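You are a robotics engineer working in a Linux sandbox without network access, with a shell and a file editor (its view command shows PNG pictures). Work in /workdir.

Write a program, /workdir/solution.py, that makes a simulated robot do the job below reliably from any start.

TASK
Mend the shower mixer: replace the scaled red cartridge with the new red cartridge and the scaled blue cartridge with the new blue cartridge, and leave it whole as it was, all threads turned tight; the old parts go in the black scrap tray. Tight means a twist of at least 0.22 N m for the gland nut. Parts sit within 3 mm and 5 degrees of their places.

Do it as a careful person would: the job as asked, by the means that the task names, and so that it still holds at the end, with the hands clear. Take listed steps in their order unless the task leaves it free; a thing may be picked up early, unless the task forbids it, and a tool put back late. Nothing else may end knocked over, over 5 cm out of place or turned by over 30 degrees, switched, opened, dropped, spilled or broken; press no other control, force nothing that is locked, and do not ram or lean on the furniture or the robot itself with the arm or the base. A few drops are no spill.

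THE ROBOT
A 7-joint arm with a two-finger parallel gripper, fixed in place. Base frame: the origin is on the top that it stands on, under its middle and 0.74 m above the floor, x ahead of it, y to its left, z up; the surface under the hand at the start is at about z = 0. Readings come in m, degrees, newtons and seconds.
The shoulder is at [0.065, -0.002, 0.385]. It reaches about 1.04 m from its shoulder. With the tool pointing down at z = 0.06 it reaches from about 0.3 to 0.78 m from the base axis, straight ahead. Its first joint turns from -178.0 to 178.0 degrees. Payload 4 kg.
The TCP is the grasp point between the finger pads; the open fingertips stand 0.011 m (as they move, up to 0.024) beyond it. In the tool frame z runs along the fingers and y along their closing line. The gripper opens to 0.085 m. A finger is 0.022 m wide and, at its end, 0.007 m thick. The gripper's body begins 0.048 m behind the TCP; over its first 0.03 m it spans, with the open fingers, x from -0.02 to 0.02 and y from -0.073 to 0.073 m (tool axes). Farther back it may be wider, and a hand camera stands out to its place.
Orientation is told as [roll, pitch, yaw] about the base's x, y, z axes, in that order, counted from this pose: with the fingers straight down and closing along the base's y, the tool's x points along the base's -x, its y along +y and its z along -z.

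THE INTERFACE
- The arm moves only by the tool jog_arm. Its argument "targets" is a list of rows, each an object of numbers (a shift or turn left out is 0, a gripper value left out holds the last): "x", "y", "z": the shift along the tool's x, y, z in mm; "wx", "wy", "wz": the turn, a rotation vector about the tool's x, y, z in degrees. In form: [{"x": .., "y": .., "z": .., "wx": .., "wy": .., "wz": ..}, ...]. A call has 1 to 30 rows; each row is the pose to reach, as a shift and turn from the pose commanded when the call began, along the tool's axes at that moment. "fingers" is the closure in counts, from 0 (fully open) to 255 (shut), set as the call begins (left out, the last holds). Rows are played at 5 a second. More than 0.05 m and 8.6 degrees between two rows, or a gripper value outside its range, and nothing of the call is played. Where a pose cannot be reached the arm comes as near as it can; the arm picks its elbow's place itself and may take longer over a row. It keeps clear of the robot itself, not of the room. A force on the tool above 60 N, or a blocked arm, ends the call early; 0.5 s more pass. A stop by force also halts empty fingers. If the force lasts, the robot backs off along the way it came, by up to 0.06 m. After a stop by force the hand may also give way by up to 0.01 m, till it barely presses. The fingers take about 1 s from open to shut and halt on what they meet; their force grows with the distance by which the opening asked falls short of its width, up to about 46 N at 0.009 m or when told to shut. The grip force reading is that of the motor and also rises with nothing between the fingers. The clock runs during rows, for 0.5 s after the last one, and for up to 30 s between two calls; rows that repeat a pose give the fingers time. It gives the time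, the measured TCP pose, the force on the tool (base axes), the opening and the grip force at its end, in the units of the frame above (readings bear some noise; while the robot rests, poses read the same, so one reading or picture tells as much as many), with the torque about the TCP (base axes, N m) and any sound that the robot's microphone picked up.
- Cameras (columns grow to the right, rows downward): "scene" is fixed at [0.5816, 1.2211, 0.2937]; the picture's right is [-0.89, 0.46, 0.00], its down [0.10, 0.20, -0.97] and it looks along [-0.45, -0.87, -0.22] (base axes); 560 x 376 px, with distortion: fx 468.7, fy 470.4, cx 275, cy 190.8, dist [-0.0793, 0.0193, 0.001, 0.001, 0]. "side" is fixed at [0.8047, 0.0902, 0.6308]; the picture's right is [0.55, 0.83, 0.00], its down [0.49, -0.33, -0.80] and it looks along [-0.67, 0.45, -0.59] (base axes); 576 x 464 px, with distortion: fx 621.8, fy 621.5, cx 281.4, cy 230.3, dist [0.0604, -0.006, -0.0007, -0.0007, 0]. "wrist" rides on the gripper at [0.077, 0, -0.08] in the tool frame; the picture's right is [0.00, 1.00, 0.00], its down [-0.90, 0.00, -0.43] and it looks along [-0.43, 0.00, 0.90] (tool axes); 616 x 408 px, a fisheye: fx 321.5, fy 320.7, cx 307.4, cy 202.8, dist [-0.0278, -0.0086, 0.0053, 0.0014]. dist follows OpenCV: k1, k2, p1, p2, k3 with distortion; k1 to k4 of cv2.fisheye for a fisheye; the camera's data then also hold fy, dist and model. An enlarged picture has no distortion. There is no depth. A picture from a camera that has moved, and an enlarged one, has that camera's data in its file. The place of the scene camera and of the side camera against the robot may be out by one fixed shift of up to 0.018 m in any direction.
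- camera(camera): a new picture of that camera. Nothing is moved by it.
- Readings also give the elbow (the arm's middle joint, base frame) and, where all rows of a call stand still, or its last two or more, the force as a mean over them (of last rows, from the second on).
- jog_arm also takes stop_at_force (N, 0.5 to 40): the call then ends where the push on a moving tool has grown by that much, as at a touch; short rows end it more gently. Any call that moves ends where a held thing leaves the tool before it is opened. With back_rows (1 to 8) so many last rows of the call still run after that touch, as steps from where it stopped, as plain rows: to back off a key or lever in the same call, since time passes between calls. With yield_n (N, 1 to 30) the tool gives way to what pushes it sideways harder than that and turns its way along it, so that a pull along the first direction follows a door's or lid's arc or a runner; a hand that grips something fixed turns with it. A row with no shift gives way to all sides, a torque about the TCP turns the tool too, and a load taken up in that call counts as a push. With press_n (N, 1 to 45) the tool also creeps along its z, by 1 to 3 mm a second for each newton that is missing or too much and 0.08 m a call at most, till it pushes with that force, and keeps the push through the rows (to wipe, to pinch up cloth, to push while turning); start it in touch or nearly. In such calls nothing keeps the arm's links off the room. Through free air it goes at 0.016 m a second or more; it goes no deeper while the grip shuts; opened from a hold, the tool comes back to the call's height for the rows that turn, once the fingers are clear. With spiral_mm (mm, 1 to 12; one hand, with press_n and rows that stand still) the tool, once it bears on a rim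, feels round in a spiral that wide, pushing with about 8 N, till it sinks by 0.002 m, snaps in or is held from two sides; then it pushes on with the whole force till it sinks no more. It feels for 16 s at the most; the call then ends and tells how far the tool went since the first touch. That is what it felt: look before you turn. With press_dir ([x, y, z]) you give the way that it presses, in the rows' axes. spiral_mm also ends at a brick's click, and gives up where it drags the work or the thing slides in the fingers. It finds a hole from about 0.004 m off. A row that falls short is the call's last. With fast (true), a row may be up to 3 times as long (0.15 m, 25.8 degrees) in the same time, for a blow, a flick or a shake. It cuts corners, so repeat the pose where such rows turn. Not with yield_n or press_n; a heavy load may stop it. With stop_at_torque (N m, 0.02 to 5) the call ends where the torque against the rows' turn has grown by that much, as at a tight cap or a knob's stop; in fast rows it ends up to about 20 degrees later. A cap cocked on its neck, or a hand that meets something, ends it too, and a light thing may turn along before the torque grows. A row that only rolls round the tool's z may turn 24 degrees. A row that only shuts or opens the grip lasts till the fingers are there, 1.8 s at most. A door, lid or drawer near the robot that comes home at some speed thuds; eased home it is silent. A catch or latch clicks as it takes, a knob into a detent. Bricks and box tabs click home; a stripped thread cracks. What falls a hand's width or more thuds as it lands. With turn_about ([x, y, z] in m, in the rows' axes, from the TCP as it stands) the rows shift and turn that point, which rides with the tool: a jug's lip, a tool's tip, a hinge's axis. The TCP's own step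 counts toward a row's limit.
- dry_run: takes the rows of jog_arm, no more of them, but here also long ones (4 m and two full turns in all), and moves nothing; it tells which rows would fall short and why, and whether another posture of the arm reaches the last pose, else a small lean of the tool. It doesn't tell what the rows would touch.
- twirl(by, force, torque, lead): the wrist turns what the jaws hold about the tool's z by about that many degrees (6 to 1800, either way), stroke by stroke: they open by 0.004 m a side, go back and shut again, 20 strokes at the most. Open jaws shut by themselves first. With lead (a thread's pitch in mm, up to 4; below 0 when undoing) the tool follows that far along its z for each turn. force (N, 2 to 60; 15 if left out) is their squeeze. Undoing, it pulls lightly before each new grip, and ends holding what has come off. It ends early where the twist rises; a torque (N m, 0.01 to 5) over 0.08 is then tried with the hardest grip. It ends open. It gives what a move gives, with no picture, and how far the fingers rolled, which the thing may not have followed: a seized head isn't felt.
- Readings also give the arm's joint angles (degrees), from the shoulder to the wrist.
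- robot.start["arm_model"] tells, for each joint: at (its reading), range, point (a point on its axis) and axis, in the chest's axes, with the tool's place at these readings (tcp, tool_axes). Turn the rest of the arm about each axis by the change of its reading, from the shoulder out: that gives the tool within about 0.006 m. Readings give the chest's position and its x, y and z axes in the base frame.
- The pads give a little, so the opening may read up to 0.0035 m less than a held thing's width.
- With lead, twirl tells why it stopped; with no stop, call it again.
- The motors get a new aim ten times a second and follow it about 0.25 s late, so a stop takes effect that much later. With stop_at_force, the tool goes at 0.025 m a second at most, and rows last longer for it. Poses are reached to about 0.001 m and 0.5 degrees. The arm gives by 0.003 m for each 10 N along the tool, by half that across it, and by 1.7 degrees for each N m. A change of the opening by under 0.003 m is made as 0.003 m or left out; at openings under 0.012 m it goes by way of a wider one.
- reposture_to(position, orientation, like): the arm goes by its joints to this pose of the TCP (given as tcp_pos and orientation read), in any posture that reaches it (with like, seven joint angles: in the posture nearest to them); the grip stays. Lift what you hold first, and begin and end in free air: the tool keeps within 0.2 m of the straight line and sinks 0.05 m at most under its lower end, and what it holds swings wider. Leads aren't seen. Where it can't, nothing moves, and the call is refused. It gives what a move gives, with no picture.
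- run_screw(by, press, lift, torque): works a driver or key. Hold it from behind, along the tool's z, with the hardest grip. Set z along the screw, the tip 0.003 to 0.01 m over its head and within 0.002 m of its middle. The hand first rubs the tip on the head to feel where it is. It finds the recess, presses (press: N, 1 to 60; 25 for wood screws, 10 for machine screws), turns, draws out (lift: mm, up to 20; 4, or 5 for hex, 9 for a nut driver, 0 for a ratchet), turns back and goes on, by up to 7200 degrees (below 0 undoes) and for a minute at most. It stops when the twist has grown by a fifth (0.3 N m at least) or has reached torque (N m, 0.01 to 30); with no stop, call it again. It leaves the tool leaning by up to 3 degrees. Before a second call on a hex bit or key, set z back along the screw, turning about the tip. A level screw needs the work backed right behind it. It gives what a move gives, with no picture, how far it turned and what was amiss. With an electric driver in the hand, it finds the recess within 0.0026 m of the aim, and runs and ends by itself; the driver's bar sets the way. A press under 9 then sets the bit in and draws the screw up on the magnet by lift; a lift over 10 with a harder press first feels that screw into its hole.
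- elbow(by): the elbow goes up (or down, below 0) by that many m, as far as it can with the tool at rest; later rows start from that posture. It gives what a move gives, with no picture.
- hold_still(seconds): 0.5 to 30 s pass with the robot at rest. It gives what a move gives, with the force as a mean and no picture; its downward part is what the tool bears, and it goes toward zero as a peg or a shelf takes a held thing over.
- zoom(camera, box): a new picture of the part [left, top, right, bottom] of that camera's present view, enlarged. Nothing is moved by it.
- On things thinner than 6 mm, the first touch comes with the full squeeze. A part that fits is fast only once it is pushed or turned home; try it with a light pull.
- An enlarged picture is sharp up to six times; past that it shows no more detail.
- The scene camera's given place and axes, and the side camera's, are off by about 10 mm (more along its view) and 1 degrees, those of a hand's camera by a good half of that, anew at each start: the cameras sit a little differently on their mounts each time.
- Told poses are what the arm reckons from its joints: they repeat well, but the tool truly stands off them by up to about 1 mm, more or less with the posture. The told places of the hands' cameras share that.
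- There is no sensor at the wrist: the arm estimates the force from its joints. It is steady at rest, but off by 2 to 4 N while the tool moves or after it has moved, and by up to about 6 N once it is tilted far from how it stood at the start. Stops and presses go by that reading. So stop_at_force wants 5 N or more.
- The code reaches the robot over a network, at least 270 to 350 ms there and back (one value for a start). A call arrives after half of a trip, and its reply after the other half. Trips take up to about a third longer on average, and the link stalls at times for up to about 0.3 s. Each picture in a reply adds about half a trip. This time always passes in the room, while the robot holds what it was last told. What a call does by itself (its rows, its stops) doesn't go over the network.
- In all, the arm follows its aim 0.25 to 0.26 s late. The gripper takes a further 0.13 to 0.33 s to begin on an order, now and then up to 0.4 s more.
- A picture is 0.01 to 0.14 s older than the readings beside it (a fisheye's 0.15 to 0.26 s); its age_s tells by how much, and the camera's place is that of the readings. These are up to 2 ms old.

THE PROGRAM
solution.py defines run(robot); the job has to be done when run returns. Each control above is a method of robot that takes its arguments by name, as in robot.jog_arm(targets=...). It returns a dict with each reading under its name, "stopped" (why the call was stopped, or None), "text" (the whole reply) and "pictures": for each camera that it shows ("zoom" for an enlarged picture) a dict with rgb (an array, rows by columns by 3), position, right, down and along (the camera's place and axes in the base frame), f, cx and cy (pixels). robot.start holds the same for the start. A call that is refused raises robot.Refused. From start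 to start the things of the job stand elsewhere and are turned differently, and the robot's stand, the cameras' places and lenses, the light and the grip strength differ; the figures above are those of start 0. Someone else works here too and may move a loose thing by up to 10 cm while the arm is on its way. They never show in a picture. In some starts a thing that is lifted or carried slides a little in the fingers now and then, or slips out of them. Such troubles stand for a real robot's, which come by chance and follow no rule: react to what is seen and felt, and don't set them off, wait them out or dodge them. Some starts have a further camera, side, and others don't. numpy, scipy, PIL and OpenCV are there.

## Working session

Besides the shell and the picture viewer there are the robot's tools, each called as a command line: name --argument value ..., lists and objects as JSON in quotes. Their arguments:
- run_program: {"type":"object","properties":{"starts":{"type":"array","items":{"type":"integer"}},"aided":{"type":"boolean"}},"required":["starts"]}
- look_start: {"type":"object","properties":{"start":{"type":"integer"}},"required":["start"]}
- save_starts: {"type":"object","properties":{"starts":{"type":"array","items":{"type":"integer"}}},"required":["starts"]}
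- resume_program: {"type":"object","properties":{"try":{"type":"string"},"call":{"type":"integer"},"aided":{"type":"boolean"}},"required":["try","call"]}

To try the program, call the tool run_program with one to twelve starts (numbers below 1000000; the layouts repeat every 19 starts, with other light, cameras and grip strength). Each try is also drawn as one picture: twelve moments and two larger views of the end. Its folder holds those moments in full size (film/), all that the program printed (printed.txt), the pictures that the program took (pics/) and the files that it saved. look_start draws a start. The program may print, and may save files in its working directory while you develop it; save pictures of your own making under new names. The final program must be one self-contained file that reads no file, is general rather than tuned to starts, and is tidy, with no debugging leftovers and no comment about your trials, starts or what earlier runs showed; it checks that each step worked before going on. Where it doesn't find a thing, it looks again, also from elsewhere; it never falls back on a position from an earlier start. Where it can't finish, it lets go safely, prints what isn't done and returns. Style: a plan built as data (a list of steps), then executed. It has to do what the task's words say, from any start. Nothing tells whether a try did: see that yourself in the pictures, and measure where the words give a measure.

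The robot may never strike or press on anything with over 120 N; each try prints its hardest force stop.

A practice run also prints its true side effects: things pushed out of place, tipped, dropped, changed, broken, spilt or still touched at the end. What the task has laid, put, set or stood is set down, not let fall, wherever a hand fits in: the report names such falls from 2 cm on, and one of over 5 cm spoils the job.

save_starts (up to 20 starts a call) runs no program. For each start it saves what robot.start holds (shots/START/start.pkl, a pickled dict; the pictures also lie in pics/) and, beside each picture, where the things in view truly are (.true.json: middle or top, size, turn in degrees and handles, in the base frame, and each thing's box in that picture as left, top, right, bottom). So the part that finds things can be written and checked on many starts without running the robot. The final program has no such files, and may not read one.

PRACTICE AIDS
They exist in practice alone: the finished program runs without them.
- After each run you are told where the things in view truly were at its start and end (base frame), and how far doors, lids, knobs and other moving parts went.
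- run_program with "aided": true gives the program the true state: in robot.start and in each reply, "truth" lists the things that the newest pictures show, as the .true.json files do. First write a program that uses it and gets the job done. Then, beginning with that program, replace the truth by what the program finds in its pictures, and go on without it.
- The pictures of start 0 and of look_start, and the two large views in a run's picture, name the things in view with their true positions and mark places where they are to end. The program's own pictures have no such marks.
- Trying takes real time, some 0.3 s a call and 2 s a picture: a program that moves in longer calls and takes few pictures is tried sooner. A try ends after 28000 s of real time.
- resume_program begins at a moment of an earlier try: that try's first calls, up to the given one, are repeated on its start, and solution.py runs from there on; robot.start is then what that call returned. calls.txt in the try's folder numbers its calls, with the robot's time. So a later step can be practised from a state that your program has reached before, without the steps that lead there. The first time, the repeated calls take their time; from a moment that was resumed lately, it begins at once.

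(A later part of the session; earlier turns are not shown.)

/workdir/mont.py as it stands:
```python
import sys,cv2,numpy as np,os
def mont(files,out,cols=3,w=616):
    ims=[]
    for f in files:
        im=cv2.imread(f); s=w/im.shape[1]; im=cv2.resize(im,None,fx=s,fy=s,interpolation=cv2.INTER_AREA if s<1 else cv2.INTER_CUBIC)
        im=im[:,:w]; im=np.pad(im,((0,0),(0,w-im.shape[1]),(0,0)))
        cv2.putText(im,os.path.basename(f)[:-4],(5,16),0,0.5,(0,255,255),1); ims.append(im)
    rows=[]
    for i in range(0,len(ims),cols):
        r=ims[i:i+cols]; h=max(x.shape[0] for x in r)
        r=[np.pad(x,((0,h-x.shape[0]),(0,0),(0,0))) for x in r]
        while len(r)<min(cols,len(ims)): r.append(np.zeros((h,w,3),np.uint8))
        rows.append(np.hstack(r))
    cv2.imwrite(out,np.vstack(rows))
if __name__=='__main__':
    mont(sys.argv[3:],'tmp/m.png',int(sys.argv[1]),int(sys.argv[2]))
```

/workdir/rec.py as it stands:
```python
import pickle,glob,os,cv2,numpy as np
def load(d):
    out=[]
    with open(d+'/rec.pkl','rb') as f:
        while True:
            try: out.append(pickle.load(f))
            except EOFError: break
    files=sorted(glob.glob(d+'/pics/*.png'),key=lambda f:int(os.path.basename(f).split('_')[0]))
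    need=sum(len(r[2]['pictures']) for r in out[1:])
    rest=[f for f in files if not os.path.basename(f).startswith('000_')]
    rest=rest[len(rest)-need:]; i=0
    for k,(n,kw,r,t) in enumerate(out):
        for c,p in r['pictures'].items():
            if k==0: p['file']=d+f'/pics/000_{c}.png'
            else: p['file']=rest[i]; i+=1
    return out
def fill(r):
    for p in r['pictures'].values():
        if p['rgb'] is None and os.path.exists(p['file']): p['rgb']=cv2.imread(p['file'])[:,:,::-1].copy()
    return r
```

```bash
cd /workdir; for s in 7 9; do echo == $s; cat runs/010_start$s/log.txt | sed 's/stopped in row/stop/; s/: the force on the tool//; s/gap 0.0387//; s/  */ /g' | cut -c1-170; done
```

```text
== 7
start 5.1 [339.5 412. 379.2] e [ 0.4 0. -0.6] yaw -124.2 dy 0.1 F [0.0, -0.7, 0.1] T [0.13, -0.19, -0.07] gap 0.0851 q [40, -28, -11] 
handle 11.9 [325.7 364.1 110. ] e [-0.2 0.4 0.2] yaw 165.1 dy -0.1 F [-1.3, 0.0, 1.6] T [0.1, -0.29, 0.0] gap 0.0422 q [50, -6, -76] 
H 1 0 18.4 [326.4 363.7 123. ] e [-0.3 -0.1 -0. ] yaw 165.1 dy -0.0 F [-0.1, 1.4, 0.4] T [-0.06, -0.12, 0.15] gap 0.0422 q [50, -6, -76] 
H -1 0 24.0 [325.4 364.3 122.9] e [ 0.7 -0.1 -0.2] yaw 165.1 dy -0.0 F [-0.1, 0.4, 0.4] T [-0.09, -0.12, 0.06] gap 0.0422 q [50, -6, -76] 
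H 2 0 29.6 [326.7 363.7 123. ] e [-0.9 0.1 -0.1] yaw 165.2 dy -0.1 F [-3.7, 0.9, 1.1] T [0.14, -0.07, 0.02] gap 0.0422 q [50, -6, -75] 
H -2 0 34.9 [324.7 364.5 123.6] e [0.9 0.1 0.7] yaw 165.1 dy 0.0 F [3.3, 0.1, 2.5] T [0.03, -0.04, 0.16] gap 0.0422 q [50, -6, -75] 
H 0 2 40.5 [325.6 363.3 123.4] e [0.4 1.1 0.5] yaw 165.2 dy -0.1 F [-1.0, 3.4, 3.1] T [-0.01, -0.21, 0.01] gap 0.0422 q [50, -6, -75] 
H 0 -2 45.4 [326.5 365.5 134.6] e [ 0.2 -0.6 -0. ] yaw 165.1 dy 0.0 F [-1.6, -0.2, 2.6] T [-0.03, -0.21, 0.01] gap 0.0422 q [50, -6, -75] stop 6 
H 3 0 49.6 [327.9 363.8 135.3] e [-0.7 0.6 0. ] yaw 165.2 dy -0.1 F [-2.8, 1.7, 1.1] T [-0.17, -0.1, 0.03] gap 0.0422 q [50, -6, -74] stop 7 
H 0 3 54.2 [325. 362. 135.2] e [0. 0.8 0. ] yaw 165.2 dy -0.1 F [-0.8, 1.8, 0.6] T [0.04, -0.13, -0.04] gap 0.0422 q [50, -5, -74] stop 7 
 [('shower mix', [0.339, 0.412, 0.03], 75.0, 0), ('red topped', [0.325, 0.361, 0.133], 75.0, 0)]
handle 71.7 [352.2 460.7 110.6] e [0.3 0.3 0.6] yaw 164.9 dy 0.2 F [-0.5, 0.9, 0.5] T [-0.16, -0.14, 0.06] gap 0.0422 q [56, -3, -75] 
plate 101.0 [542.3 358.2 16.9] e [0.3 0.3 2.1] yaw -105.2 dy 0.1 F [-1.8, 0.2, 3.8] T [-0.24, -0.05, 0.01] gap 0.0559 q [25, -24, 19] 
gripped 112.2 [326.2 364.2 74.9] e [0.1 0.4 0.8] yaw 164.9 dy 0.1 F [-1.9, 1.4, 1.2] T [0.36, 0.04, 0.24] gap 0.0391 q [52, -2, -72] 
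undo 113.3 [326.2 364.2 74.9] e [0.1 0.4 0.8] yaw 168.0 dy 0.0 F [-1.5, 1.7, 0.1] T [0.4, -0.01, 0.16] gap 0.0388 q [52, -3, -70] 
undo 114.3 [326.2 364.3 74.9] e [0.1 0.5 0.8] yaw 171.1 dy -0.1 F [1.0, 0.7, 0.2] T [-0.42, -0.22, -0.07] gap 0.0388 q [51, -4, -68] 
undo 115.4 [326.2 364.3 74.9] e [0.1 0.5 0.8] yaw 174.2 dy -0.2 F [1.4, 1.1, 1.5] T [-0.13, 0.49, -0.07] gap 0.0388 q [51, -4, -65] 
undo 116.5 [326.2 364.3 74.9] e [0.1 0.5 0.8] yaw 176.9 dy 0.1 F [-1.3, 0.8, -0.7] T [0.28, 0.08, 0.06] gap 0.0388 q [50, -5, -64] 
undo 117.5 [326.3 364.4 74.9] e [0.2 0.6 0.8] yaw -180.0 dy 0.0 F [-2.5, 2.1, 0.1] T [0.35, 0.18, 0.05] gap 0.0388 q [50, -6, -61] 
undo 119.2 [325.9 364.8 75. ] e [-0.2 1. 0.5] yaw -119.4 dy -0.6 F [-1.8, 3.4, 0.8] T [-0.51, -0.87, 0.03] gap 0.0388 q [40, -20, -22] 
in 120.8 [326.3 364.3 74.7] e [0.2 0.5 0.5] yaw -170.1 dy 0.1 F [-1.7, 3.0, 1.0] T [-0.05, 0.25, 0.0] gap 0.0388 q [48, -8, -55] 
tight 121.8 [326.3 364.3 74.7] e [0.2 0.5 0.5] yaw -172.7 dy -0.3 F [-5.2, 2.3, 1.4] T [0.53, -0.05, 0.08] gap 0.0388 q [48, -8, -57] 
tight 122.9 [326.4 364.2 74.6] e [0.3 0.4 0.4] yaw -176.0 dy 0.0 F [-2.6, 3.4, 0.7] T [-0.18, -0.49, 0.12] gap 0.0388 q [49, -7, -59] 
tight 123.9 [326.3 364.2 74.6] e [0.2 0.4 0.5] yaw -178.8 dy -0.2 F [0.4, 1.3, -0.3] T [-0.43, -0.17, 0.04] gap 0.0388 q [49, -6, -61] 
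tight 125.1 [326.4 364.2 74.6] e [0.3 0.4 0.5] yaw 178.4 dy -0.4 F [-0.8, 1.2, -0.9] T [-0.36, -0.23, 0.04] gap 0.0388 q [50, -6, -63] 
tight 126.2 [326.3 364.1 74.5] e [0.2 0.3 0.4] yaw 175.2 dy -0.2 F [-1.3, 2.1, -0.1] T [-0.09, -0.14, 0.07] gap 0.0388 q [50, -5, -65] 
tight 127.3 [326.3 364.1 74.5] e [0.2 0.3 0.4] yaw 172.1 dy -0.1 F [0.4, -0.7, 0.2] T [0.26, 0.23, 0.06] gap 0.0388 q [51, -4, -67] 
tight 128.4 [326.3 364.1 74.5] e [0.2 0.3 0.4] yaw 169.2 dy -0.2 F [-0.8, 1.4, -0.1] T [-0.26, -0.46, 0.12] gap 0.0388 q [51, -3, -69] 
tight 129.4 [326.3 364. 74.5] e [0.2 0.2 0.4] yaw 166.4 dy -0.4 F [-1.9, 0.8, 0.0] T [-0.19, -0.62, 0.06] gap 0.0388 q [52, -3, -70] 
tight 130.5 [326.3 364. 74.5] e [0.2 0.2 0.5] yaw 163.5 dy -0.5 F [0.1, 1.3, -0.3] T [0.07, 0.05, -0.08] gap 0.0388 q [52, -2, -72] 
tight 131.5 [326.3 364. 74.5] e [0.2 0.2 0.5] yaw 160.6 dy -0.6 F [0.4, 0.6, 0.2] T [-0.21, -0.38, 0.19] gap 0.0388 q [53, -1, -74] 
tight 132.6 [326.3 364. 74.5] e [0.2 0.2 0.5] yaw 157.5 dy -0.5 F [-0.1, -1.3, 0.2] T [0.61, -0.11, 0.24] gap 0.0388 q [53, 0, -76] 
tight 133.6 [326.3 363.9 74.4] e [0.2 0.1 0.4] yaw 155.1 dy -1.1 F [-0.1, -0.1, -0.4] T [0.52, -0.39, 0.55] gap 0.0388 q [54, 0, -78] 
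tight 134.7 [326.3 363.9 74.4] e [0.2 0.1 0.4] yaw 152.5 dy -1.5 F [-1.2, -0.3, -0.7] T [0.28, -0.65, 0.67] gap 0.0391 q [54, 1, -79] 
 [('shower mix', [0.339, 0.412, 0.03], 75.0, 0), ('gland nut', [0.326, 0.364, 0.06], 63.0, 0), ('gland nut', [0.352, 0.461, 0.06], 75.0, 0)]
open 136.8 [326.3 363.9 74.3] e [0.2 0.1 0.3] yaw 151.1 dy -0.1 F [-1.1, 0.4, -1.3] T [-0.06, -0.21, 0.01] gap 0.0604 q [54, 1, -80] 
 [('shower mix', [0.339, 0.412, 0.03], 75.0, 0), ('gland nut', [0.326, 0.364, 0.06], 62.0, 0), ('gland nut', [0.352, 0.461, 0.06], 75.0, 0)]
gripped 143.7 [352.2 460.7 74.2] e [0.2 0.4 0.2] yaw 165.1 dy -0.1 F [0.1, 2.0, 0.5] T [0.02, 0.04, 0.08] gap 0.0391 q [57, -2, -74] 
undo 145.8 [352.1 460.9 74.6] e [0.1 0.6 0.1] yaw -104.7 dy -0.3 F [-1.3, 0.2, 1.2] T [-0.24, -0.51, 0.1] gap 0.0388 q [43, -26, -6] 
stop 15 0.3 148.3 [351.9 460.7 74. ] e [-0.1 0.4 0. ] yaw 152.2 dy 0.0 F [-1.2, 0.9, -0.5] T [0.08, 0.21, -0.39] gap 0.0388 q [59, 3, -82] stop 9: the torque grew by the 
t: 148.3
tcp_pos: [0.3519, 0.4607, 0.074]
orientation: [-0.2, -0.1, 152.2]
force: [-1.2, 0.9, -0.5]
torque: [0.08, 0.21, -0.39]
finger_gap: 0.0388
grasp_force: 44.2
joint angles: [59.2, 54.9, 3.1, 85.6, -4.3, 39.4, -81.9]
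elbow: [0.2411, 0.2927, 0.6259]
joints allow a turn about the tool's z of: [13
still 150.1 [351.8 460.7 74. ] e [-0.2 0.4 0. ] yaw 153.0 dy -0.8 F [0.1, 1.9, -0.4] T [-0.78, 0.26, -0.27] gap 0.0388 q [59, 3, -81] 
undo 152.3 [351.8 460.8 74.3] e [-0.2 0.5 -0.2] yaw -115.9 dy -1.9 F [-1.0, 1.6, -0.4] T [-0.59, -0.98, 0.06] gap 0.0388 q [47, -19, -11] 
stop 6 0.3 156.4 [351.7 460.8 73.7] e [-0.3 0.5 -0.3] yaw 158.3 dy -0.0 F [-1.1, 0.4, 0.7] T [0.32, -0.38, -0.16] gap 0.0388 q [58, 2, -77] stop 15: the torque grew by th
t: 156.4
tcp_pos: [0.3517, 0.4608, 0.0737]
orientation: [-0.1, -0.1, 158.3]
force: [-1.1, 0.4, 0.7]
torque: [0.32, -0.38, -0.16]
finger_gap: 0.0388
grasp_force: 43.9
joint angles: [58.3, 55.0, 1.6, 85.5, -2.2, 39.5, -77.4]
elbow: [0.246, 0.291, 0.6261]
joints allow a turn about the tool's z of: [140
still 158.2 [351.7 460.8 73.7] e [-0.3 0.5 -0.3] yaw 158.6 dy -0.3 F [-0.6, 0.2, 0.7] T [0.46, -0.35, -0.08] gap 0.0388 q [58, 2, -77] 
undo 160.3 [351.6 460.9 74.1] e [-0.4 0.6 -0.4] yaw -111.4 dy -0.3 F [-0.1, -0.9, 0.7] T [0.24, 0.49, -0.11] gap 0.0388 q [46, -20, -8] 
stop 3 0.3 168.2 [351.9 460.5 73.2] e [-0.1 0.2 -0.8] yaw 160.5 dy -0.0 F [0.8, 2.5, -0.5] T [-0.79, 0.26, -0.17] gap 0.0388 q [58, 1, -75] stop 30: the torque grew by th
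t: 168.2
tcp_pos: [0.3519, 0.4605, 0.0732]
orientation: [0.0, -0.2, 160.5]
force: [0.8, 2.5, -0.5]
torque: [-0.79, 0.26, -0.17]
finger_gap: 0.0388
grasp_force: 44.2
joint angles: [58.1, 55.1, 1.2, 85.3, -1.9, 39.6, -75.4]
elbow: [0.247, 0.2901, 0.6249]
joints allow a turn about the tool's z of: [140
still 170.1 [351.9 460.5 73.2] e [-0.1 0.2 -0.8] yaw 160.7 dy -0.2 F [0.0, 1.4, 1.0] T [-0.58, 0.24, -0.05] gap 0.0388 q [58, 1, -75] 
undo 172.5 [351.7 460.6 73.6] e [-0.3 0.3 -0.9] yaw -109.0 dy -0.5 F [0.7, -0.1, 0.2] T [0.11, 0.59, -0.03] gap 0.0388 q [46, -20, -6] 
stop 6 0.4 176.7 [351.7 460.5 72.9] e [-0.3 0.2 -1.1] yaw 155.9 dy -0.0 F [-1.1, 1.9, 0.1] T [0.06, -0.38, -0.31] gap 0.0388 q [59, 2, -79] stop 18: the torque grew by th
t: 176.7
tcp_pos: [0.3517, 0.4605, 0.0729]
orientation: [-0.1, -0.2, 155.9]
force: [-1.1, 1.9, 0.1]
torque: [0.06, -0.38, -0.31]
finger_gap: 0.0388
grasp_force: 43.8
joint angles: [58.8, 55.1, 2.4, 85.5, -3.4, 39.5, -78.9]
elbow: [0.243, 0.2921, 0.6249]
joints allow a turn about the tool's z of: [14
still 178.7 [351.7 460.5 72.8] e [-0.3 0.2 -1.2] yaw 156.4 dy -0.5 F [-1.8, 0.7, 0.3] T [0.32, -0.44, -0.06] gap 0.0388 q [59, 2, -78] 
 [('shower mix', [0.339, 0.413, 0.03], 75.0, 0), ('gland nut', [0.326, 0.364, 0.06], 63.0, 0), ('gland nut', [0.352, 0.461, 0.06], 66.0, 0)]
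open 180.7 [351.8 460.6 72.7] e [-0.2 0.3 -1.3] yaw 156.5 dy -0.6 F [-1.1, 1.6, 0.4] T [-0.23, -0.17, 0.03] gap 0.0604 q [59, 2, -78] 
== 9
start 3.9 [324. 459. 379.8] e [ 0. 0. -0.1] yaw -119.9 dy -0.0 F [-1.8, 1.0, -0.9] T [-0.05, -0.4, -0.02] gap 0.0852 q [76, 29, 12] 
handle 10.8 [307.2 411.8 110.1] e [ 0.4 -0.2 0.3] yaw 160.1 dy -0.1 F [-1.1, 1.1, 0.3] T [-0.25, -0.08, 0.0] gap 0.042 q [82, 38, -43] 
handle 29.3 [341.8 505.6 110.2] e [ 0.3 -0.3 0.2] yaw 160.0 dy -0.0 F [-0.4, -2.1, 0.7] T [-0.03, -0.13, -0.04] gap 0.042 q [80, 39, -53] 
P 1 0 56.7 [324.3 460.3 112.9] e [-0.1 0.4 -0.1] yaw -110.2 dy -0.0 F [-0.3, 0.6, -0.4] T [-0.03, -0.2, 0.01] gap 0.056 q [70, 17, 25] 
P -1 0 61.9 [323.9 458.1 112.8] e [ 0.4 0.2 -0.1] yaw -110.2 dy 0.0 F [-0.5, 0.6, 0.3] T [-0.04, -0.15, 0.08] gap 0.056 q [70, 18, 26] 
P 2 0 66.2 [324.8 460.5 125.5] e [-0. -0.3 0. ] yaw -110.2 dy 0.0 F [-1.0, 0.2, 0.9] T [-0.14, -0.08, 0.05] gap 0.056 q [70, 18, 25] stop 5 
P -2 0 71.1 [323.5 458.3 117.2] e [0.3 1.3 0. ] yaw -110.2 dy 0.0 F [0.1, 2.3, -1.5] T [-0.08, -0.22, 0.08] gap 0.056 q [70, 18, 25] stop 9 
P 0 1 76.3 [324.9 458.5 113.2] e [-0.1 0. 0.2] yaw -110.2 dy 0.0 F [-0.8, 1.8, 0.4] T [-0.28, -0.13, 0.14] gap 0.056 q [70, 17, 25] 
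P 0 -1 81.6 [322.7 458.8 113.3] e [-0.4 -0.6 0.1] yaw -110.2 dy 0.0 F [-0.3, -0.1, -0.5] T [0.09, -0.06, 0.07] gap 0.056 q [70, 17, 25] 
P 0 2 86.7 [325.2 458.5 113.3] e [-0.9 0.3 0.4] yaw -110.2 dy 0.0 F [-2.8, 1.9, 1.0] T [-0.13, -0.05, 0.09] gap 0.056 q [69, 16, 25] 
P 3 0 90.8 [325.3 462.1 127.7] e [0.2 0.4 0. ] yaw -110.2 dy -0.0 F [0.1, 0.5, -0.7] T [-0.01, -0.07, 0.0] gap 0.056 q [70, 18, 25] stop 4 
 [('shower mix', [0.324, 0.459, 0.03], 70.0, 0), ('cover plat', [0.325, 0.462, 0.118], 70.0, 0)]
plate 98.4 [520.6 387.9 19.6] e [-0.7 0.5 -0. ] yaw -110.2 dy 0.1 F [-0.5, 0.7, 1.6] T [-0.06, -0.2, 0.03] gap 0.056 q [47, 15, 42] stop 8 
gripped 108.9 [306.7 411.9 74.1] e [-0.2 -0.2 0.2] yaw 160.2 dy -0.1 F [0.1, -0.3, -0.3] T [0.0, -0.12, 0.06] gap 0.0392 q [80, 33, -41] 
undo 110.0 [306.8 411.9 74.1] e [-0.1 -0.2 0.2] yaw 162.9 dy 0.2 F [0.5, 1.7, -1.1] T [0.08, -0.22, -0.11] gap 0.0388 q [79, 33, -39] 
undo 111.2 [306.7 411.8 74.3] e [-0.2 -0.3 0.4] yaw 166.1 dy -0.0 F [-1.3, 1.5, 0.4] T [-0.71, -0.44, -0.04] gap 0.0388 q [79, 32, -36] 
undo 112.2 [306.7 411.8 74.3] e [-0.2 -0.3 0.4] yaw 168.9 dy 0.2 F [2.0, 1.7, -1.0] T [-0.08, 0.51, -0.04] gap 0.0388 q [78, 31, -34] 
undo 113.3 [306.7 411.8 74.3] e [-0.2 -0.3 0.4] yaw 172.0 dy 0.1 F [0.0, -0.2, 2.6] T [-0.27, -0.48, -0.03] gap 0.0388 q [78, 30, -32] 
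undo 114.3 [306.7 411.8 74.3] e [-0.2 -0.3 0.3] yaw 175.0 dy 0.1 F [-0.7, 1.0, 1.3] T [-0.04, 0.42, 0.03] gap 0.0388 q [78, 30, -30] 
undo 116.0 [306.6 411.8 74.6] e [-0.3 -0.3 0.3] yaw -124.8 dy -0.1 F [1.6, -0.2, 1.6] T [0.14, 0.58, -0.06] gap 0.0388 q [67, 12, 12] 
in 117.6 [306.7 411.8 74.3] e [-0.2 -0.3 0.3] yaw -174.9 dy -0.0 F [-0.4, 1.8, -0.1] T [-0.03, 0.57, 0.06] gap 0.0388 q [75, 25, -24] 
tight 118.6 [306.7 411.8 74.3] e [-0.2 -0.3 0.3] yaw -178.0 dy 0.1 F [-1.2, 1.3, 0.4] T [-0.31, -0.65, 0.01] gap 0.0388 q [75, 26, -26] 
tight 119.7 [306.6 411.8 74.3] e [-0.3 -0.3 0.3] yaw 179.0 dy 0.1 F [1.1, -1.0, 2.1] T [-0.16, -0.13, -0.07] gap 0.0388 q [76, 26, -29] 
tight 120.7 [306.7 411.8 74.3] e [-0.2 -0.3 0.3] yaw 176.0 dy 0.1 F [-0.8, 3.3, 0.8] T [-0.35, 0.29, 0.11] gap 0.0388 q [76, 27, -31] 
tight 121.8 [306.6 411.8 74.3] e [-0.3 -0.3 0.3] yaw 172.9 dy 0.2 F [1.8, 1.2, 1.2] T [0.07, 0.57, -0.1] gap 0.0388 q [76, 28, -33] 
tight 122.9 [306.6 411.8 74.2] e [-0.3 -0.3 0.3] yaw 169.9 dy 0.2 F [1.0, 1.9, 0.5] T [0.0, 0.55, -0.05] gap 0.0388 q [77, 28, -36] 
tight 123.9 [306.6 411.8 74.2] e [-0.3 -0.3 0.3] yaw 167.0 dy 0.1 F [1.7, -0.5, -0.1] T [0.02, 0.22, 0.02] gap 0.0388 q [77, 29, -38] 
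tight 125.0 [306.7 411.8 74.2] e [-0.2 -0.3 0.3] yaw 164.1 dy -0.0 F [-1.0, 1.2, -0.9] T [-0.24, -0.29, 0.1] gap 0.0388 q [78, 30, -40] 
tight 126.0 [306.7 411.8 74.2] e [-0.2 -0.3 0.3] yaw 161.1 dy -0.0 F [0.0, 1.2, 1.2] T [-0.44, -0.52, -0.06] gap 0.0388 q [78, 30, -43] 
tight 127.0 [306.7 411.8 74.2] e [-0.2 -0.3 0.3] yaw 158.2 dy -0.1 F [-0.1, 1.6, 1.1] T [-0.4, -0.6, -0.07] gap 0.0388 q [78, 31, -45] 
tight 128.3 [306.7 411.8 74.2] e [-0.2 -0.3 0.3] yaw 155.3 dy -0.2 F [-0.1, 1.0, 0.2] T [-0.07, -0.24, -0.08] gap 0.0388 q [79, 32, -47] 
tight 129.3 [306.6 411.9 74.2] e [-0.3 -0.2 0.4] yaw 152.6 dy -0.5 F [-0.6, 0.5, 0.6] T [-0.23, -0.69, -0.04] gap 0.0388 q [79, 32, -50] 
tight 130.4 [306.7 411.9 74.2] e [-0.2 -0.2 0.4] yaw 150.1 dy -1.0 F [-0.2, 1.0, 2.3] T [-0.7, 0.25, 0.25] gap 0.0388 q [80, 33, -52] 
tight 131.4 [306.5 411.9 74. ] e [-0.4 -0.2 0.2] yaw 147.2 dy -1.1 F [0.1, 1.7, 2.9] T [-0.81, 0.24, 0.47] gap 0.0388 q [80, 34, -54] 
tight 132.5 [306. 412. 74.] e [-0.9 -0.1 0.2] yaw 144.6 dy -1.5 F [-0.2, 1.7, 2.2] T [-0.64, 0.43, 0.75] gap 0.0392 q [80, 34, -56] 
tight 133.5 [305.5 412.2 73.9] e [-1.4 0.1 0.1] yaw 142.1 dy -2.0 F [-2.4, -0.2, 0.1] T [0.44, -0.74, 1.06] gap 0.0392 q [81, 35, -58] 
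 [('shower mix', [0.323, 0.459, 0.03], 69.0, 0), ('gland nut', [0.305, 0.413, 0.06], 52.0, 0), ('gland nut', [0.341, 0.506, 0.06], 69.0, 0)]
open 135.6 [306.8 412.2 74.1] e [-0.1 0.1 0.3] yaw 140.1 dy -0.0 F [-0.3, 0.3, -1.2] T [-0.07, -0.07, -0.01] gap 0.0604 q [81, 35, -60] 
 [('shower mix', [0.323, 0.459, 0.03], 69.0, 0), ('gland nut', [0.305, 0.413, 0.06], 52.0, 0), ('gland nut', [0.341, 0.506, 0.06], 69.0, 0)]
gripped 142.9 [341.4 505.4 73.6] e [ 0.1 -0.5 -0.3] yaw 159.9 dy 0.1 F [1.1, 0.7, 0.5] T [-0.53, 0.52, -0.02] gap 0.0388 q [78, 34, -54] 
undo 145.0 [341.3 505.6 74.1] e [-0. -0.3 -0.3] yaw -109.9 dy -0.1 F [-4.6, 3.4, -0.6] T [-0.44, -0.46, -0.03] gap 0.0388 q [61, 0, 9] 
stop 15 0.3 147.8 [341.2 505.6 73.3] e [-0.1 -0.3 -0.5] yaw 147.9 dy -0.0 F [-1.4, 0.7, 0.4] T [0.16, -0.21, -0.48] gap 0.0388 q [74, 25, -72] stop 8: the torque grew by 
t: 147.8
tcp_pos: [0.3412, 0.5056, 0.0733]
orientation: [0.0, -0.2, 147.9]
force: [-1.4, 0.7, 0.4]
torque: [0.16, -0.21, -0.48]
finger_gap: 0.0388
grasp_force: 54.2
joint angles: [73.9, 60.0, 25.2, 77.9, -29.7, 48.7, -72.1]
elbow: [0.167, 0.35, 0.593]
joints allow a turn about the tool's z of: [120.
still 149.7 [341.2 505.6 73.2] e [-0.1 -0.3 -0.6] yaw 149.0 dy -1.1 F [-2.4, -1.0, 0.5] T [0.68, -0.67, -0.23] gap 0.0388 q [74, 25, -71] 
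undo 151.8 [340.9 505.7 73.6] e [-0.4 -0.2 -0.7] yaw -120.6 dy -1.5 F [3.1, -0.4, -1.0] T [0.02, 0.2, -0.06] gap 0.0388 q [58, -5, -6] 
stop 6 0.3 156.1 [341. 505.7 73. ] e [-0.3 -0.2 -0.8] yaw 148.8 dy -0.0 F [-0.8, -0.9, 1.2] T [0.66, -0.38, -0.32] gap 0.0388 q [70, 17, -78] stop 17: the torque grew by 
t: 156.1
tcp_pos: [0.341, 0.5057, 0.073]
orientation: [0.0, -0.2, 148.8]
force: [-0.8, -0.9, 1.2]
torque: [0.66, -0.38, -0.32]
finger_gap: 0.0388
grasp_force: 54.5
joint angles: [69.6, 58.9, 16.8, 77.6, -20.3, 46.5, -77.6]
elbow: [0.1911, 0.336, 0.601]
joints allow a turn about the tool's z of: [120
still 157.9 [341. 505.7 72.9] e [-0.3 -0.2 -0.9] yaw 149.5 dy -0.7 F [-0.4, 1.6, 2.6] T [-0.8, 0.27, -0.14] gap 0.0388 q [70, 17, -77] 
undo 160.0 [340.9 505.7 73.3] e [-0.4 -0.2 -1. ] yaw -120.3 dy -0.9 F [1.0, 1.1, 0.5] T [-0.13, 0.53, 0.02] gap 0.0388 q [57, -7, -7] 
stop 3 0.3 167.1 [340.8 505.7 72.9] e [-0.5 -0.2 -0.9] yaw 150.5 dy -0.0 F [2.4, 3.9, 0.4] T [-1.17, 0.49, -0.05] gap 0.0388 q [69, 15, -78] stop 30: the torque grew by t
t: 167.1
tcp_pos: [0.3408, 0.5057, 0.0729]
orientation: [0.1, -0.1, 150.5]
force: [2.4, 3.9, 0.4]
torque: [-1.17, 0.49, -0.05]
finger_gap: 0.0388
grasp_force: 54.1
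joint angles: [68.6, 58.7, 14.7, 77.5, -17.7, 46.1, -77.8]
elbow: [0.197, 0.3328, 0.602]
joints allow a turn about the tool's z of: [120
still 168.9 [340.7 505.7 72.7] e [-0.6 -0.2 -1.1] yaw 150.7 dy -0.2 F [-0.8, 0.6, -0.6] T [0.42, -0.61, 0.03] gap 0.0388 q [69, 15, -78] 
undo 171.0 [340.8 505.7 73.2] e [-0.5 -0.2 -1.1] yaw -119.0 dy -0.5 F [-2.7, 1.0, -1.0] T [0.31, -0.12, -0.07] gap 0.0388 q [57, -8, -6] 
stop 6 0.4 175.2 [340.7 505.7 72.5] e [-0.6 -0.2 -1.3] yaw 150.5 dy -0.0 F [0.0, 1.6, 0.5] T [0.37, -0.49, -0.2] gap 0.0388 q [68, 15, -78] stop 17: the torque grew by th
t: 175.2
tcp_pos: [0.3407, 0.5057, 0.0725]
orientation: [0.0, 0.0, 150.5]
force: [0.0, 1.6, 0.5]
torque: [0.37, -0.49, -0.2]
finger_gap: 0.0388
grasp_force: 53.8
joint angles: [68.5, 58.7, 14.6, 77.5, -17.5, 46.0, -78.0]
elbow: [0.197, 0.3329, 0.6018]
joints allow a turn about the tool's z of: [120.
still 177.0 [340.7 505.7 72.4] e [-0.6 -0.2 -1.4] yaw 151.0 dy -0.5 F [-0.6, -0.6, -0.7] T [0.56, -0.43, 0.04] gap 0.0388 q [68, 14, -78] 
 [('shower mix', [0.323, 0.46, 0.03], 69.0, 0), ('gland nut', [0.305, 0.413, 0.06], 52.0, 0), ('gland nut', [0.341, 0.506, 0.06], 61.0, 0)]
open 179.2 [340.8 505.8 72.4] e [-0.5 -0.1 -1.4] yaw 151.0 dy -0.5 F [-1.3, 1.2, -0.3] T [-0.16, -0.32, -0.04] gap 0.0604 q [68, 14, -78] 
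```

```bash
cd /workdir; for s in 15 17; do echo == $s; cat runs/010_start$s/log.txt | sed 's/stopped in row/stop/; s/: the force on the tool//; s/gap 0.0387//; s/  */ /g' | cut -c1-170; done
```

```text
== 15
start 3.5 [289.8 483.5 380. ] e [-0.1 0.3 0. ] yaw -115.6 dy 0.1 F [2.2, -0.2, -0.3] T [-0.2, 0.38, -0.01] gap 0.0851 q [74, 18, 7] 
handle 12.2 [276.2 435.1 110.5] e [-0. 0.1 0.4] yaw 164.1 dy -0.1 F [1.1, -1.5, 2.7] T [0.24, 0.39, 0.12] gap 0.0419 q [81, 28, -51] 
handle 31.8 [303.2 531.4 110.6] e [-0.7 0.1 0.5] yaw 164.1 dy -0.1 F [-0.5, -2.1, 0.3] T [0.02, 0.1, -0.07] gap 0.0419 q [80, 30, -60] 
plate 61.1 [492. 425.7 19.6] e [0.1 0.3 0. ] yaw -105.7 dy -0.4 F [1.3, 2.2, 0.5] T [-0.38, 0.21, 0.17] gap 0.0561 q [48, 7, 36] stop 8 
gripped 75.1 [275.9 434.1 73.4] e [-0.3 -0.5 -0.4] yaw 104.1 dy -0.1 F [1.1, 0.9, 0.1] T [-0.54, 0.21, 0.13] gap 0.0393 q [88, 41, -97] 
undo 80.1 [274.5 434.1 75. ] e [-1.7 -0.5 -0.5] yaw 44.4 dy -0.4 F [-1.6, -1.3, -0.1] T [-0.52, -0.35, 0.13] gap 0.0389 q [40, -38, 120] 
undo 93.2 [275. 434.5 76.7] e [-1.2 -0.1 -0.5] yaw 44.2 dy -0.2 F [-2.9, -0.9, 0.8] T [0.21, 0.39, 0.06] gap 0.0389 q [42, -34, 124] 
undo 107.4 [275.1 434.3 78.7] e [-1.1 -0.3 -0.1] yaw 44.4 dy -0.4 F [-2.7, 0.7, -0.9] T [-0.07, 0.11, -0.09] gap 0.0389 q [43, -33, 125] 
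undo 120.9 [275.6 434.6 79.5] e [-0.6 -0. -1. ] yaw 44.3 dy -0.3 F [-1.5, -1.0, -0.7] T [-0.09, 0.16, 0.05] gap 0.0389 q [43, -33, 124] 
pull 122.5 [276.4 434.6 86.1] e [ 0.2 -0. -0.4] yaw 44.2 dy -0.2 F [1.6, -0.4, -2.9] T [0.06, 0.29, -0.08] gap 0.0389 q [43, -34, 125] 
 [('shower mix', [0.29, 0.483, 0.03], 74.0, 0), ('gland nut', [0.277, 0.434, 0.122], -46.0, 0), ('gland nut', [0.304, 0.531, 0.06], 74.0, 0)]
N 0 0 134.5 [278.2 434.4 84.5] e [1. 0.2 0. ] yaw 164.3 dy -0.0 F [1.9, -2.1, 0.8] T [0.07, 0.22, 0.13] gap 0.0389 q [93, 51, -32] stop 15 
N 1 0 141.1 [278.3 434.4 84.5] e [0.4 0.2 0. ] yaw 164.3 dy 0.0 F [1.5, 0.3, 1.3] T [-0.2, 0.24, 0.2] gap 0.0389 q [93, 49, -32] stop 15 
N -1 0 147.9 [276.4 434.9 79.6] e [0.2 0. 0. ] yaw 164.3 dy 0.0 F [0.1, 1.9, 1.8] T [-0.39, -0.04, 0.23] gap 0.0389 q [92, 48, -33] stop 15 
N 0 1 152.9 [276.9 433.3 118.5] e [-0. -0.2 0. ] yaw 164.3 dy -0.0 F [0.9, 0.2, 1.5] T [-0.05, 0.32, 0.21] gap 0.0389 q [94, 51, -35] stop 6 
N 0 -1 157.1 [277.8 435.5 118.4] e [0.6 0.1 0. ] yaw 164.3 dy -0.0 F [0.4, 0.9, 0.6] T [-0.06, 0.06, 0.15] gap 0.0389 q [93, 51, -36] stop 6 
N 2 0 161.4 [279.1 434.3 118.6] e [0.2 0.4 0. ] yaw 164.3 dy -0.0 F [2.2, -1.5, 0.7] T [0.15, 0.38, 0.09] gap 0.0389 q [93, 50, -36] stop 7 
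N -2 0 165.8 [275.6 434.9 118.6] e [ 0.5 -0.2 0. ] yaw 164.3 dy 0.0 F [1.5, -0.6, 1.2] T [-0.12, 0.3, 0.14] gap 0.0389 q [93, 50, -36] stop 6 
N 0 2 170.2 [276.5 432.2 118.7] e [-0.1 -0.4 0. ] yaw 164.3 dy -0.0 F [2.3, -1.8, 1.2] T [0.14, 0.47, 0.14] gap 0.0389 q [93, 49, -36] stop 6 
N 0 -2 174.4 [278. 437. 118.6] e [ 0.4 0.7 -0. ] yaw 164.3 dy 0.0 F [1.9, -0.2, -0.6] T [-0.05, 0.2, 0.2] gap 0.0389 q [92, 48, -37] stop 6 
N 3 0 178.6 [280.7 433.7 123.3] e [0.7 0.2 0. ] yaw 164.3 dy 0.0 F [1.3, 1.0, 1.1] T [-0.28, 0.32, 0.16] gap 0.0389 q [92, 48, -37] stop 5 
 [('shower mix', [0.288, 0.478, 0.03], 74.0, 0), ('gland nut', [0.28, 0.433, 0.117], -46.0, 1), ('gland nut', [0.302, 0.526, 0.06], 74.0, 0)]
== 17
start 4.5 [313.7 521. 380.3] e [-0.2 0. 0.2] yaw -115.9 dy -0.1 F [-0.6, 1.0, -0.3] T [-0.35, 0.0, -0.1] gap 0.0853 q [68, 9, 4] 
handle 12.1 [291.6 476.4 110.3] e [-0.3 0.3 0.3] yaw 154.1 dy -0.1 F [-1.0, -0.5, 3.2] T [-0.03, -0.05, -0.01] gap 0.042 q [78, 25, -68] 
handle 32.8 [335.5 566. 109.5] e [-0.3 -0. -0.4] yaw 154.1 dy -0.1 F [0.4, 0.8, 1.6] T [-0.25, 0.17, 0.2] gap 0.042 q [76, 27, -74] 
plate 62.0 [502.5 428.8 19.9] e [-0.2 -0.1 -0. ] yaw -115.9 dy -0.1 F [-1.3, -0.3, 2.7] T [0.09, -0.09, 0.1] gap 0.056 q [46, 4, 23] stop 8 
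gripped 75.3 [292.6 476.1 73.7] e [0.5 0. 0. ] yaw 93.9 dy 0.0 F [-0.8, -3.1, 0.8] T [-0.03, -0.54, 0.04] gap 0.0391 q [85, 38, -115] 
undo 80.3 [292.6 475.7 75.2] e [ 0.5 -0.4 -0.2] yaw 34.1 dy -0.2 F [-1.1, -3.6, -1.8] T [-0.25, -0.68, -0.14] gap 0.0389 q [42, -40, 114] 
undo 95.4 [293.2 476.2 77.1] e [1.1 0.1 0.1] yaw 34.1 dy -0.2 F [1.0, -2.3, -0.1] T [-0.02, -0.29, -0.16] gap 0.0389 q [43, -36, 116] 
undo 108.9 [292.6 475.8 78.7] e [ 0.5 -0.3 0. ] yaw 34.2 dy -0.3 F [-2.0, -3.7, 1.8] T [0.06, -0.45, -0.19] gap 0.0389 q [42, -38, 115] 
undo 123.6 [292.6 476.3 80.2] e [ 0.5 0.2 -0.2] yaw 34.3 dy -0.4 F [1.6, -1.3, -0.9] T [-0.22, -0.06, 0.13] gap 0.0389 q [42, -39, 115] 
pull 125.2 [291.9 477. 86.4] e [-0.2 0.9 0. ] yaw 34.0 dy -0.1 F [-1.7, -0.1, -1.8] T [0.1, -0.23, -0.15] gap 0.0389 q [42, -39, 116] 
 [('shower mix', [0.314, 0.521, 0.03], 64.0, 0), ('gland nut', [0.292, 0.476, 0.121], -56.0, 0), ('gland nut', [0.336, 0.566, 0.06], 64.0, 0)]
nut down 135.8 [369.1 338.2 33. ] e [-0.3 0. 0.7] yaw 154.2 dy -0.1 F [-1.1, -1.5, 0.5] T [0.09, -0.09, -0.11] gap 0.0389 q [74, 42, -20] stop 3 
 [('gland nut', [0.37, 0.338, 0.019], -56.0, 0), ('gland nut', [0.336, 0.566, 0.06], 64.0, 0)]
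cart 147.1 [292.1 475.6 102.4] e [-0.1 -0.4 0.3] yaw 154.2 dy -0.3 F [-1.6, -0.3, 2.5] T [-0.18, -0.12, 0.02] gap 0.0119 q [91, 50, -50] 
 [('shower mix', [0.314, 0.521, 0.03], 64.0, 0), ('scaled red', [0.293, 0.476, 0.105], 64.0, 0), ('scaled blu', [0.336, 0.566, 0.075], 64.0, 0)]
C 0 0 153.9 [292.4 475.7 105. ] e [ 0.3 0.1 -0. ] yaw 154.2 dy -0.0 F [-2.2, 0.1, 0.0] T [-0.13, -0.21, 0.16] gap 0.0119 q [92, 50, -50] 
C 1 0 159.6 [292.8 475.8 105.3] e [-0. 0.7 0.5] yaw 154.2 dy -0.0 F [-1.9, 1.6, 1.9] T [-0.01, -0.22, 0.1] gap 0.0119 q [92, 50, -50] 
C -1 0 165.3 [291.9 476.3 104.6] e [ 0.7 0.3 -0.3] yaw 154.2 dy 0.0 F [-0.3, 0.0, 2.4] T [-0.1, -0.01, -0.08] gap 0.0119 q [91, 50, -50] 
C 0 1 171.1 [291.8 475.5 104.6] e [ 0.2 0.7 -0.4] yaw 154.2 dy -0.0 F [-1.3, 1.0, 2.6] T [0.08, -0.24, 0.17] gap 0.0119 q [92, 50, -50] 
C 0 -1 176.8 [292.4 476.6 104.8] e [-0.1 0.1 -0.2] yaw 154.2 dy 0.0 F [-1.8, -0.5, 0.7] T [0.03, -0.1, -0.1] gap 0.0119 q [92, 51, -50] 
C 2 0 181.5 [293.1 475.5 119.6] e [-0.9 0.7 0. ] yaw 154.2 dy -0.0 F [-0.8, -0.2, -0.6] T [0.02, 0.23, 0.18] gap 0.0119 q [92, 51, -51] stop 6 
C -2 0 186.6 [291.3 476.5 105.7] e [ 1. -0.1 0.8] yaw 154.1 dy 0.1 F [2.6, -1.9, 2.0] T [0.08, -0.08, 0.06] gap 0.0119 q [92, 50, -51] 
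C 0 2 191.5 [291.4 474.2 120.8] e [0.1 0.3 0. ] yaw 154.2 dy 0.0 F [0.7, 1.3, 0.6] T [-0.14, 0.0, -0.01] gap 0.0119 q [92, 50, -51] stop 6 
C 0 -2 196.5 [292.5 477. 104.9] e [-0.4 -0.3 0.1] yaw 154.2 dy -0.0 F [-3.7, -1.9, 1.6] T [-0.17, 0.0, 0.05] gap 0.0119 q [90, 49, -51] 
C 3 0 201.1 [295.1 474.1 122.3] e [ 0.3 -0.3 0. ] yaw 154.2 dy -0.0 F [0.4, -0.2, 1.4] T [0.01, 0.08, 0.04] gap 0.0119 q [90, 49, -52] stop 5 
 [('shower mix', [0.314, 0.521, 0.03], 64.0, 0), ('scaled red', [0.295, 0.474, 0.1], 64.0, 0), ('scaled blu', [0.336, 0.566, 0.075], 64.0, 0)]
cart down 210.0 [492.3 590.7 62.2] e [0.1 0.7 0. ] yaw 153.9 dy 0.1 F [-0.5, 0.0, 0.3] T [-0.3, -0.06, 0.04] gap 0.0119 q [60, 74, -73] stop 6 
 [('scaled red', [0.493, 0.591, 0.035], 64.0, 0)]
```

```bash
cd /workdir; python3 - <<'E'
import rec,numpy as np
R=rec.load('runs/010_start17')
for n,kw,r,t in R:
    if n=='zoom': print({k:v for k,v in r['pictures']['zoom'].items()}); break
for n,kw,r,t in R:
    if n=='camera': print({k:v for k,v in r['pictures']['wrist'].items()}); print(r['truth'][:2]); print(r.keys()); break
for n,kw,r,t in R:
    if n=='jog_arm': print(r['text']); break
E
python3 mont.py 4 462 $(ls runs/010_start17/pics/*.png | grep -v 000_ | tail -12)
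```

```text
{'position': array([0.4383, 0.3047, 0.1905]), 'right': array([-0.4347, -0.9005,  0.0031]), 'down': array([-0.8117,  0.3933,  0.4316]), 'along': array([-0.39  ,  0.1851, -0.9021]), 'f': 707.1, 'cx': 306.2, 'cy': 204.4, 'age_s': 0.226, 'rgb': None, 'file': 'runs/010_start17/pics/086_zoom.png'}
{'position': array([0.36  , 0.4414, 0.2408]), 'right': array([-0.4387, -0.8986, -0.0055]), 'down': array([-0.8126,  0.3941,  0.4294]), 'along': array([-0.3836,  0.1929, -0.9031]), 'f': 321.5, 'cx': 307.4, 'cy': 202.8, 'fy': 320.7, 'dist': array([-0.0278, -0.0086,  0.0053,  0.0014]), 'model': 'fisheye', 'age_s': 0.235, 'rgb': None, 'file': 'runs/010_start17/pics/004_wrist.png'}
[{'name': 'shower mixer body', 'centre': [0.314, 0.521, 0.03], 'size': [0.24, 0.1, 0.06], 'yaw': 64.0, 'tilt': 0, 'foot_top_z': [0.0, 0.06]}, {'name': 'new red cartridge', 'centre': [0.402, 0.187, 0.043], 'size': [0.027, 0.027, 0.07], 'yaw': 153.0, 'tilt': 0, 'foot_top_z': [0.008, 0.078]}]
dict_keys(['stopped', 'text', 'taken', 'truth', 'pictures'])
t: 4.5
tcp_pos: [0.3137, 0.521, 0.3803]
orientation: [-0.2, 0.0, -115.9]
force: [-0.6, 1.0, -0.3]
torque: [-0.35, 0.0, -0.1]
finger_gap: 0.0853
grasp_force: 0.0
joint angles: [67.7, 39.2, 8.8, 54.8, -5.8, 86.4, 3.6]
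elbow: [0.166, 0.2441, 0.7101]
joints allow a turn about the tool's z of: [200.0, -190.0]
chest position: [0.0, -0.0001, 0.3847]
chest axes: [[1.0, 0.0, 0.0], [0.0, 1.0, 0.0], [0.0, 0.0, 1.0]]
```

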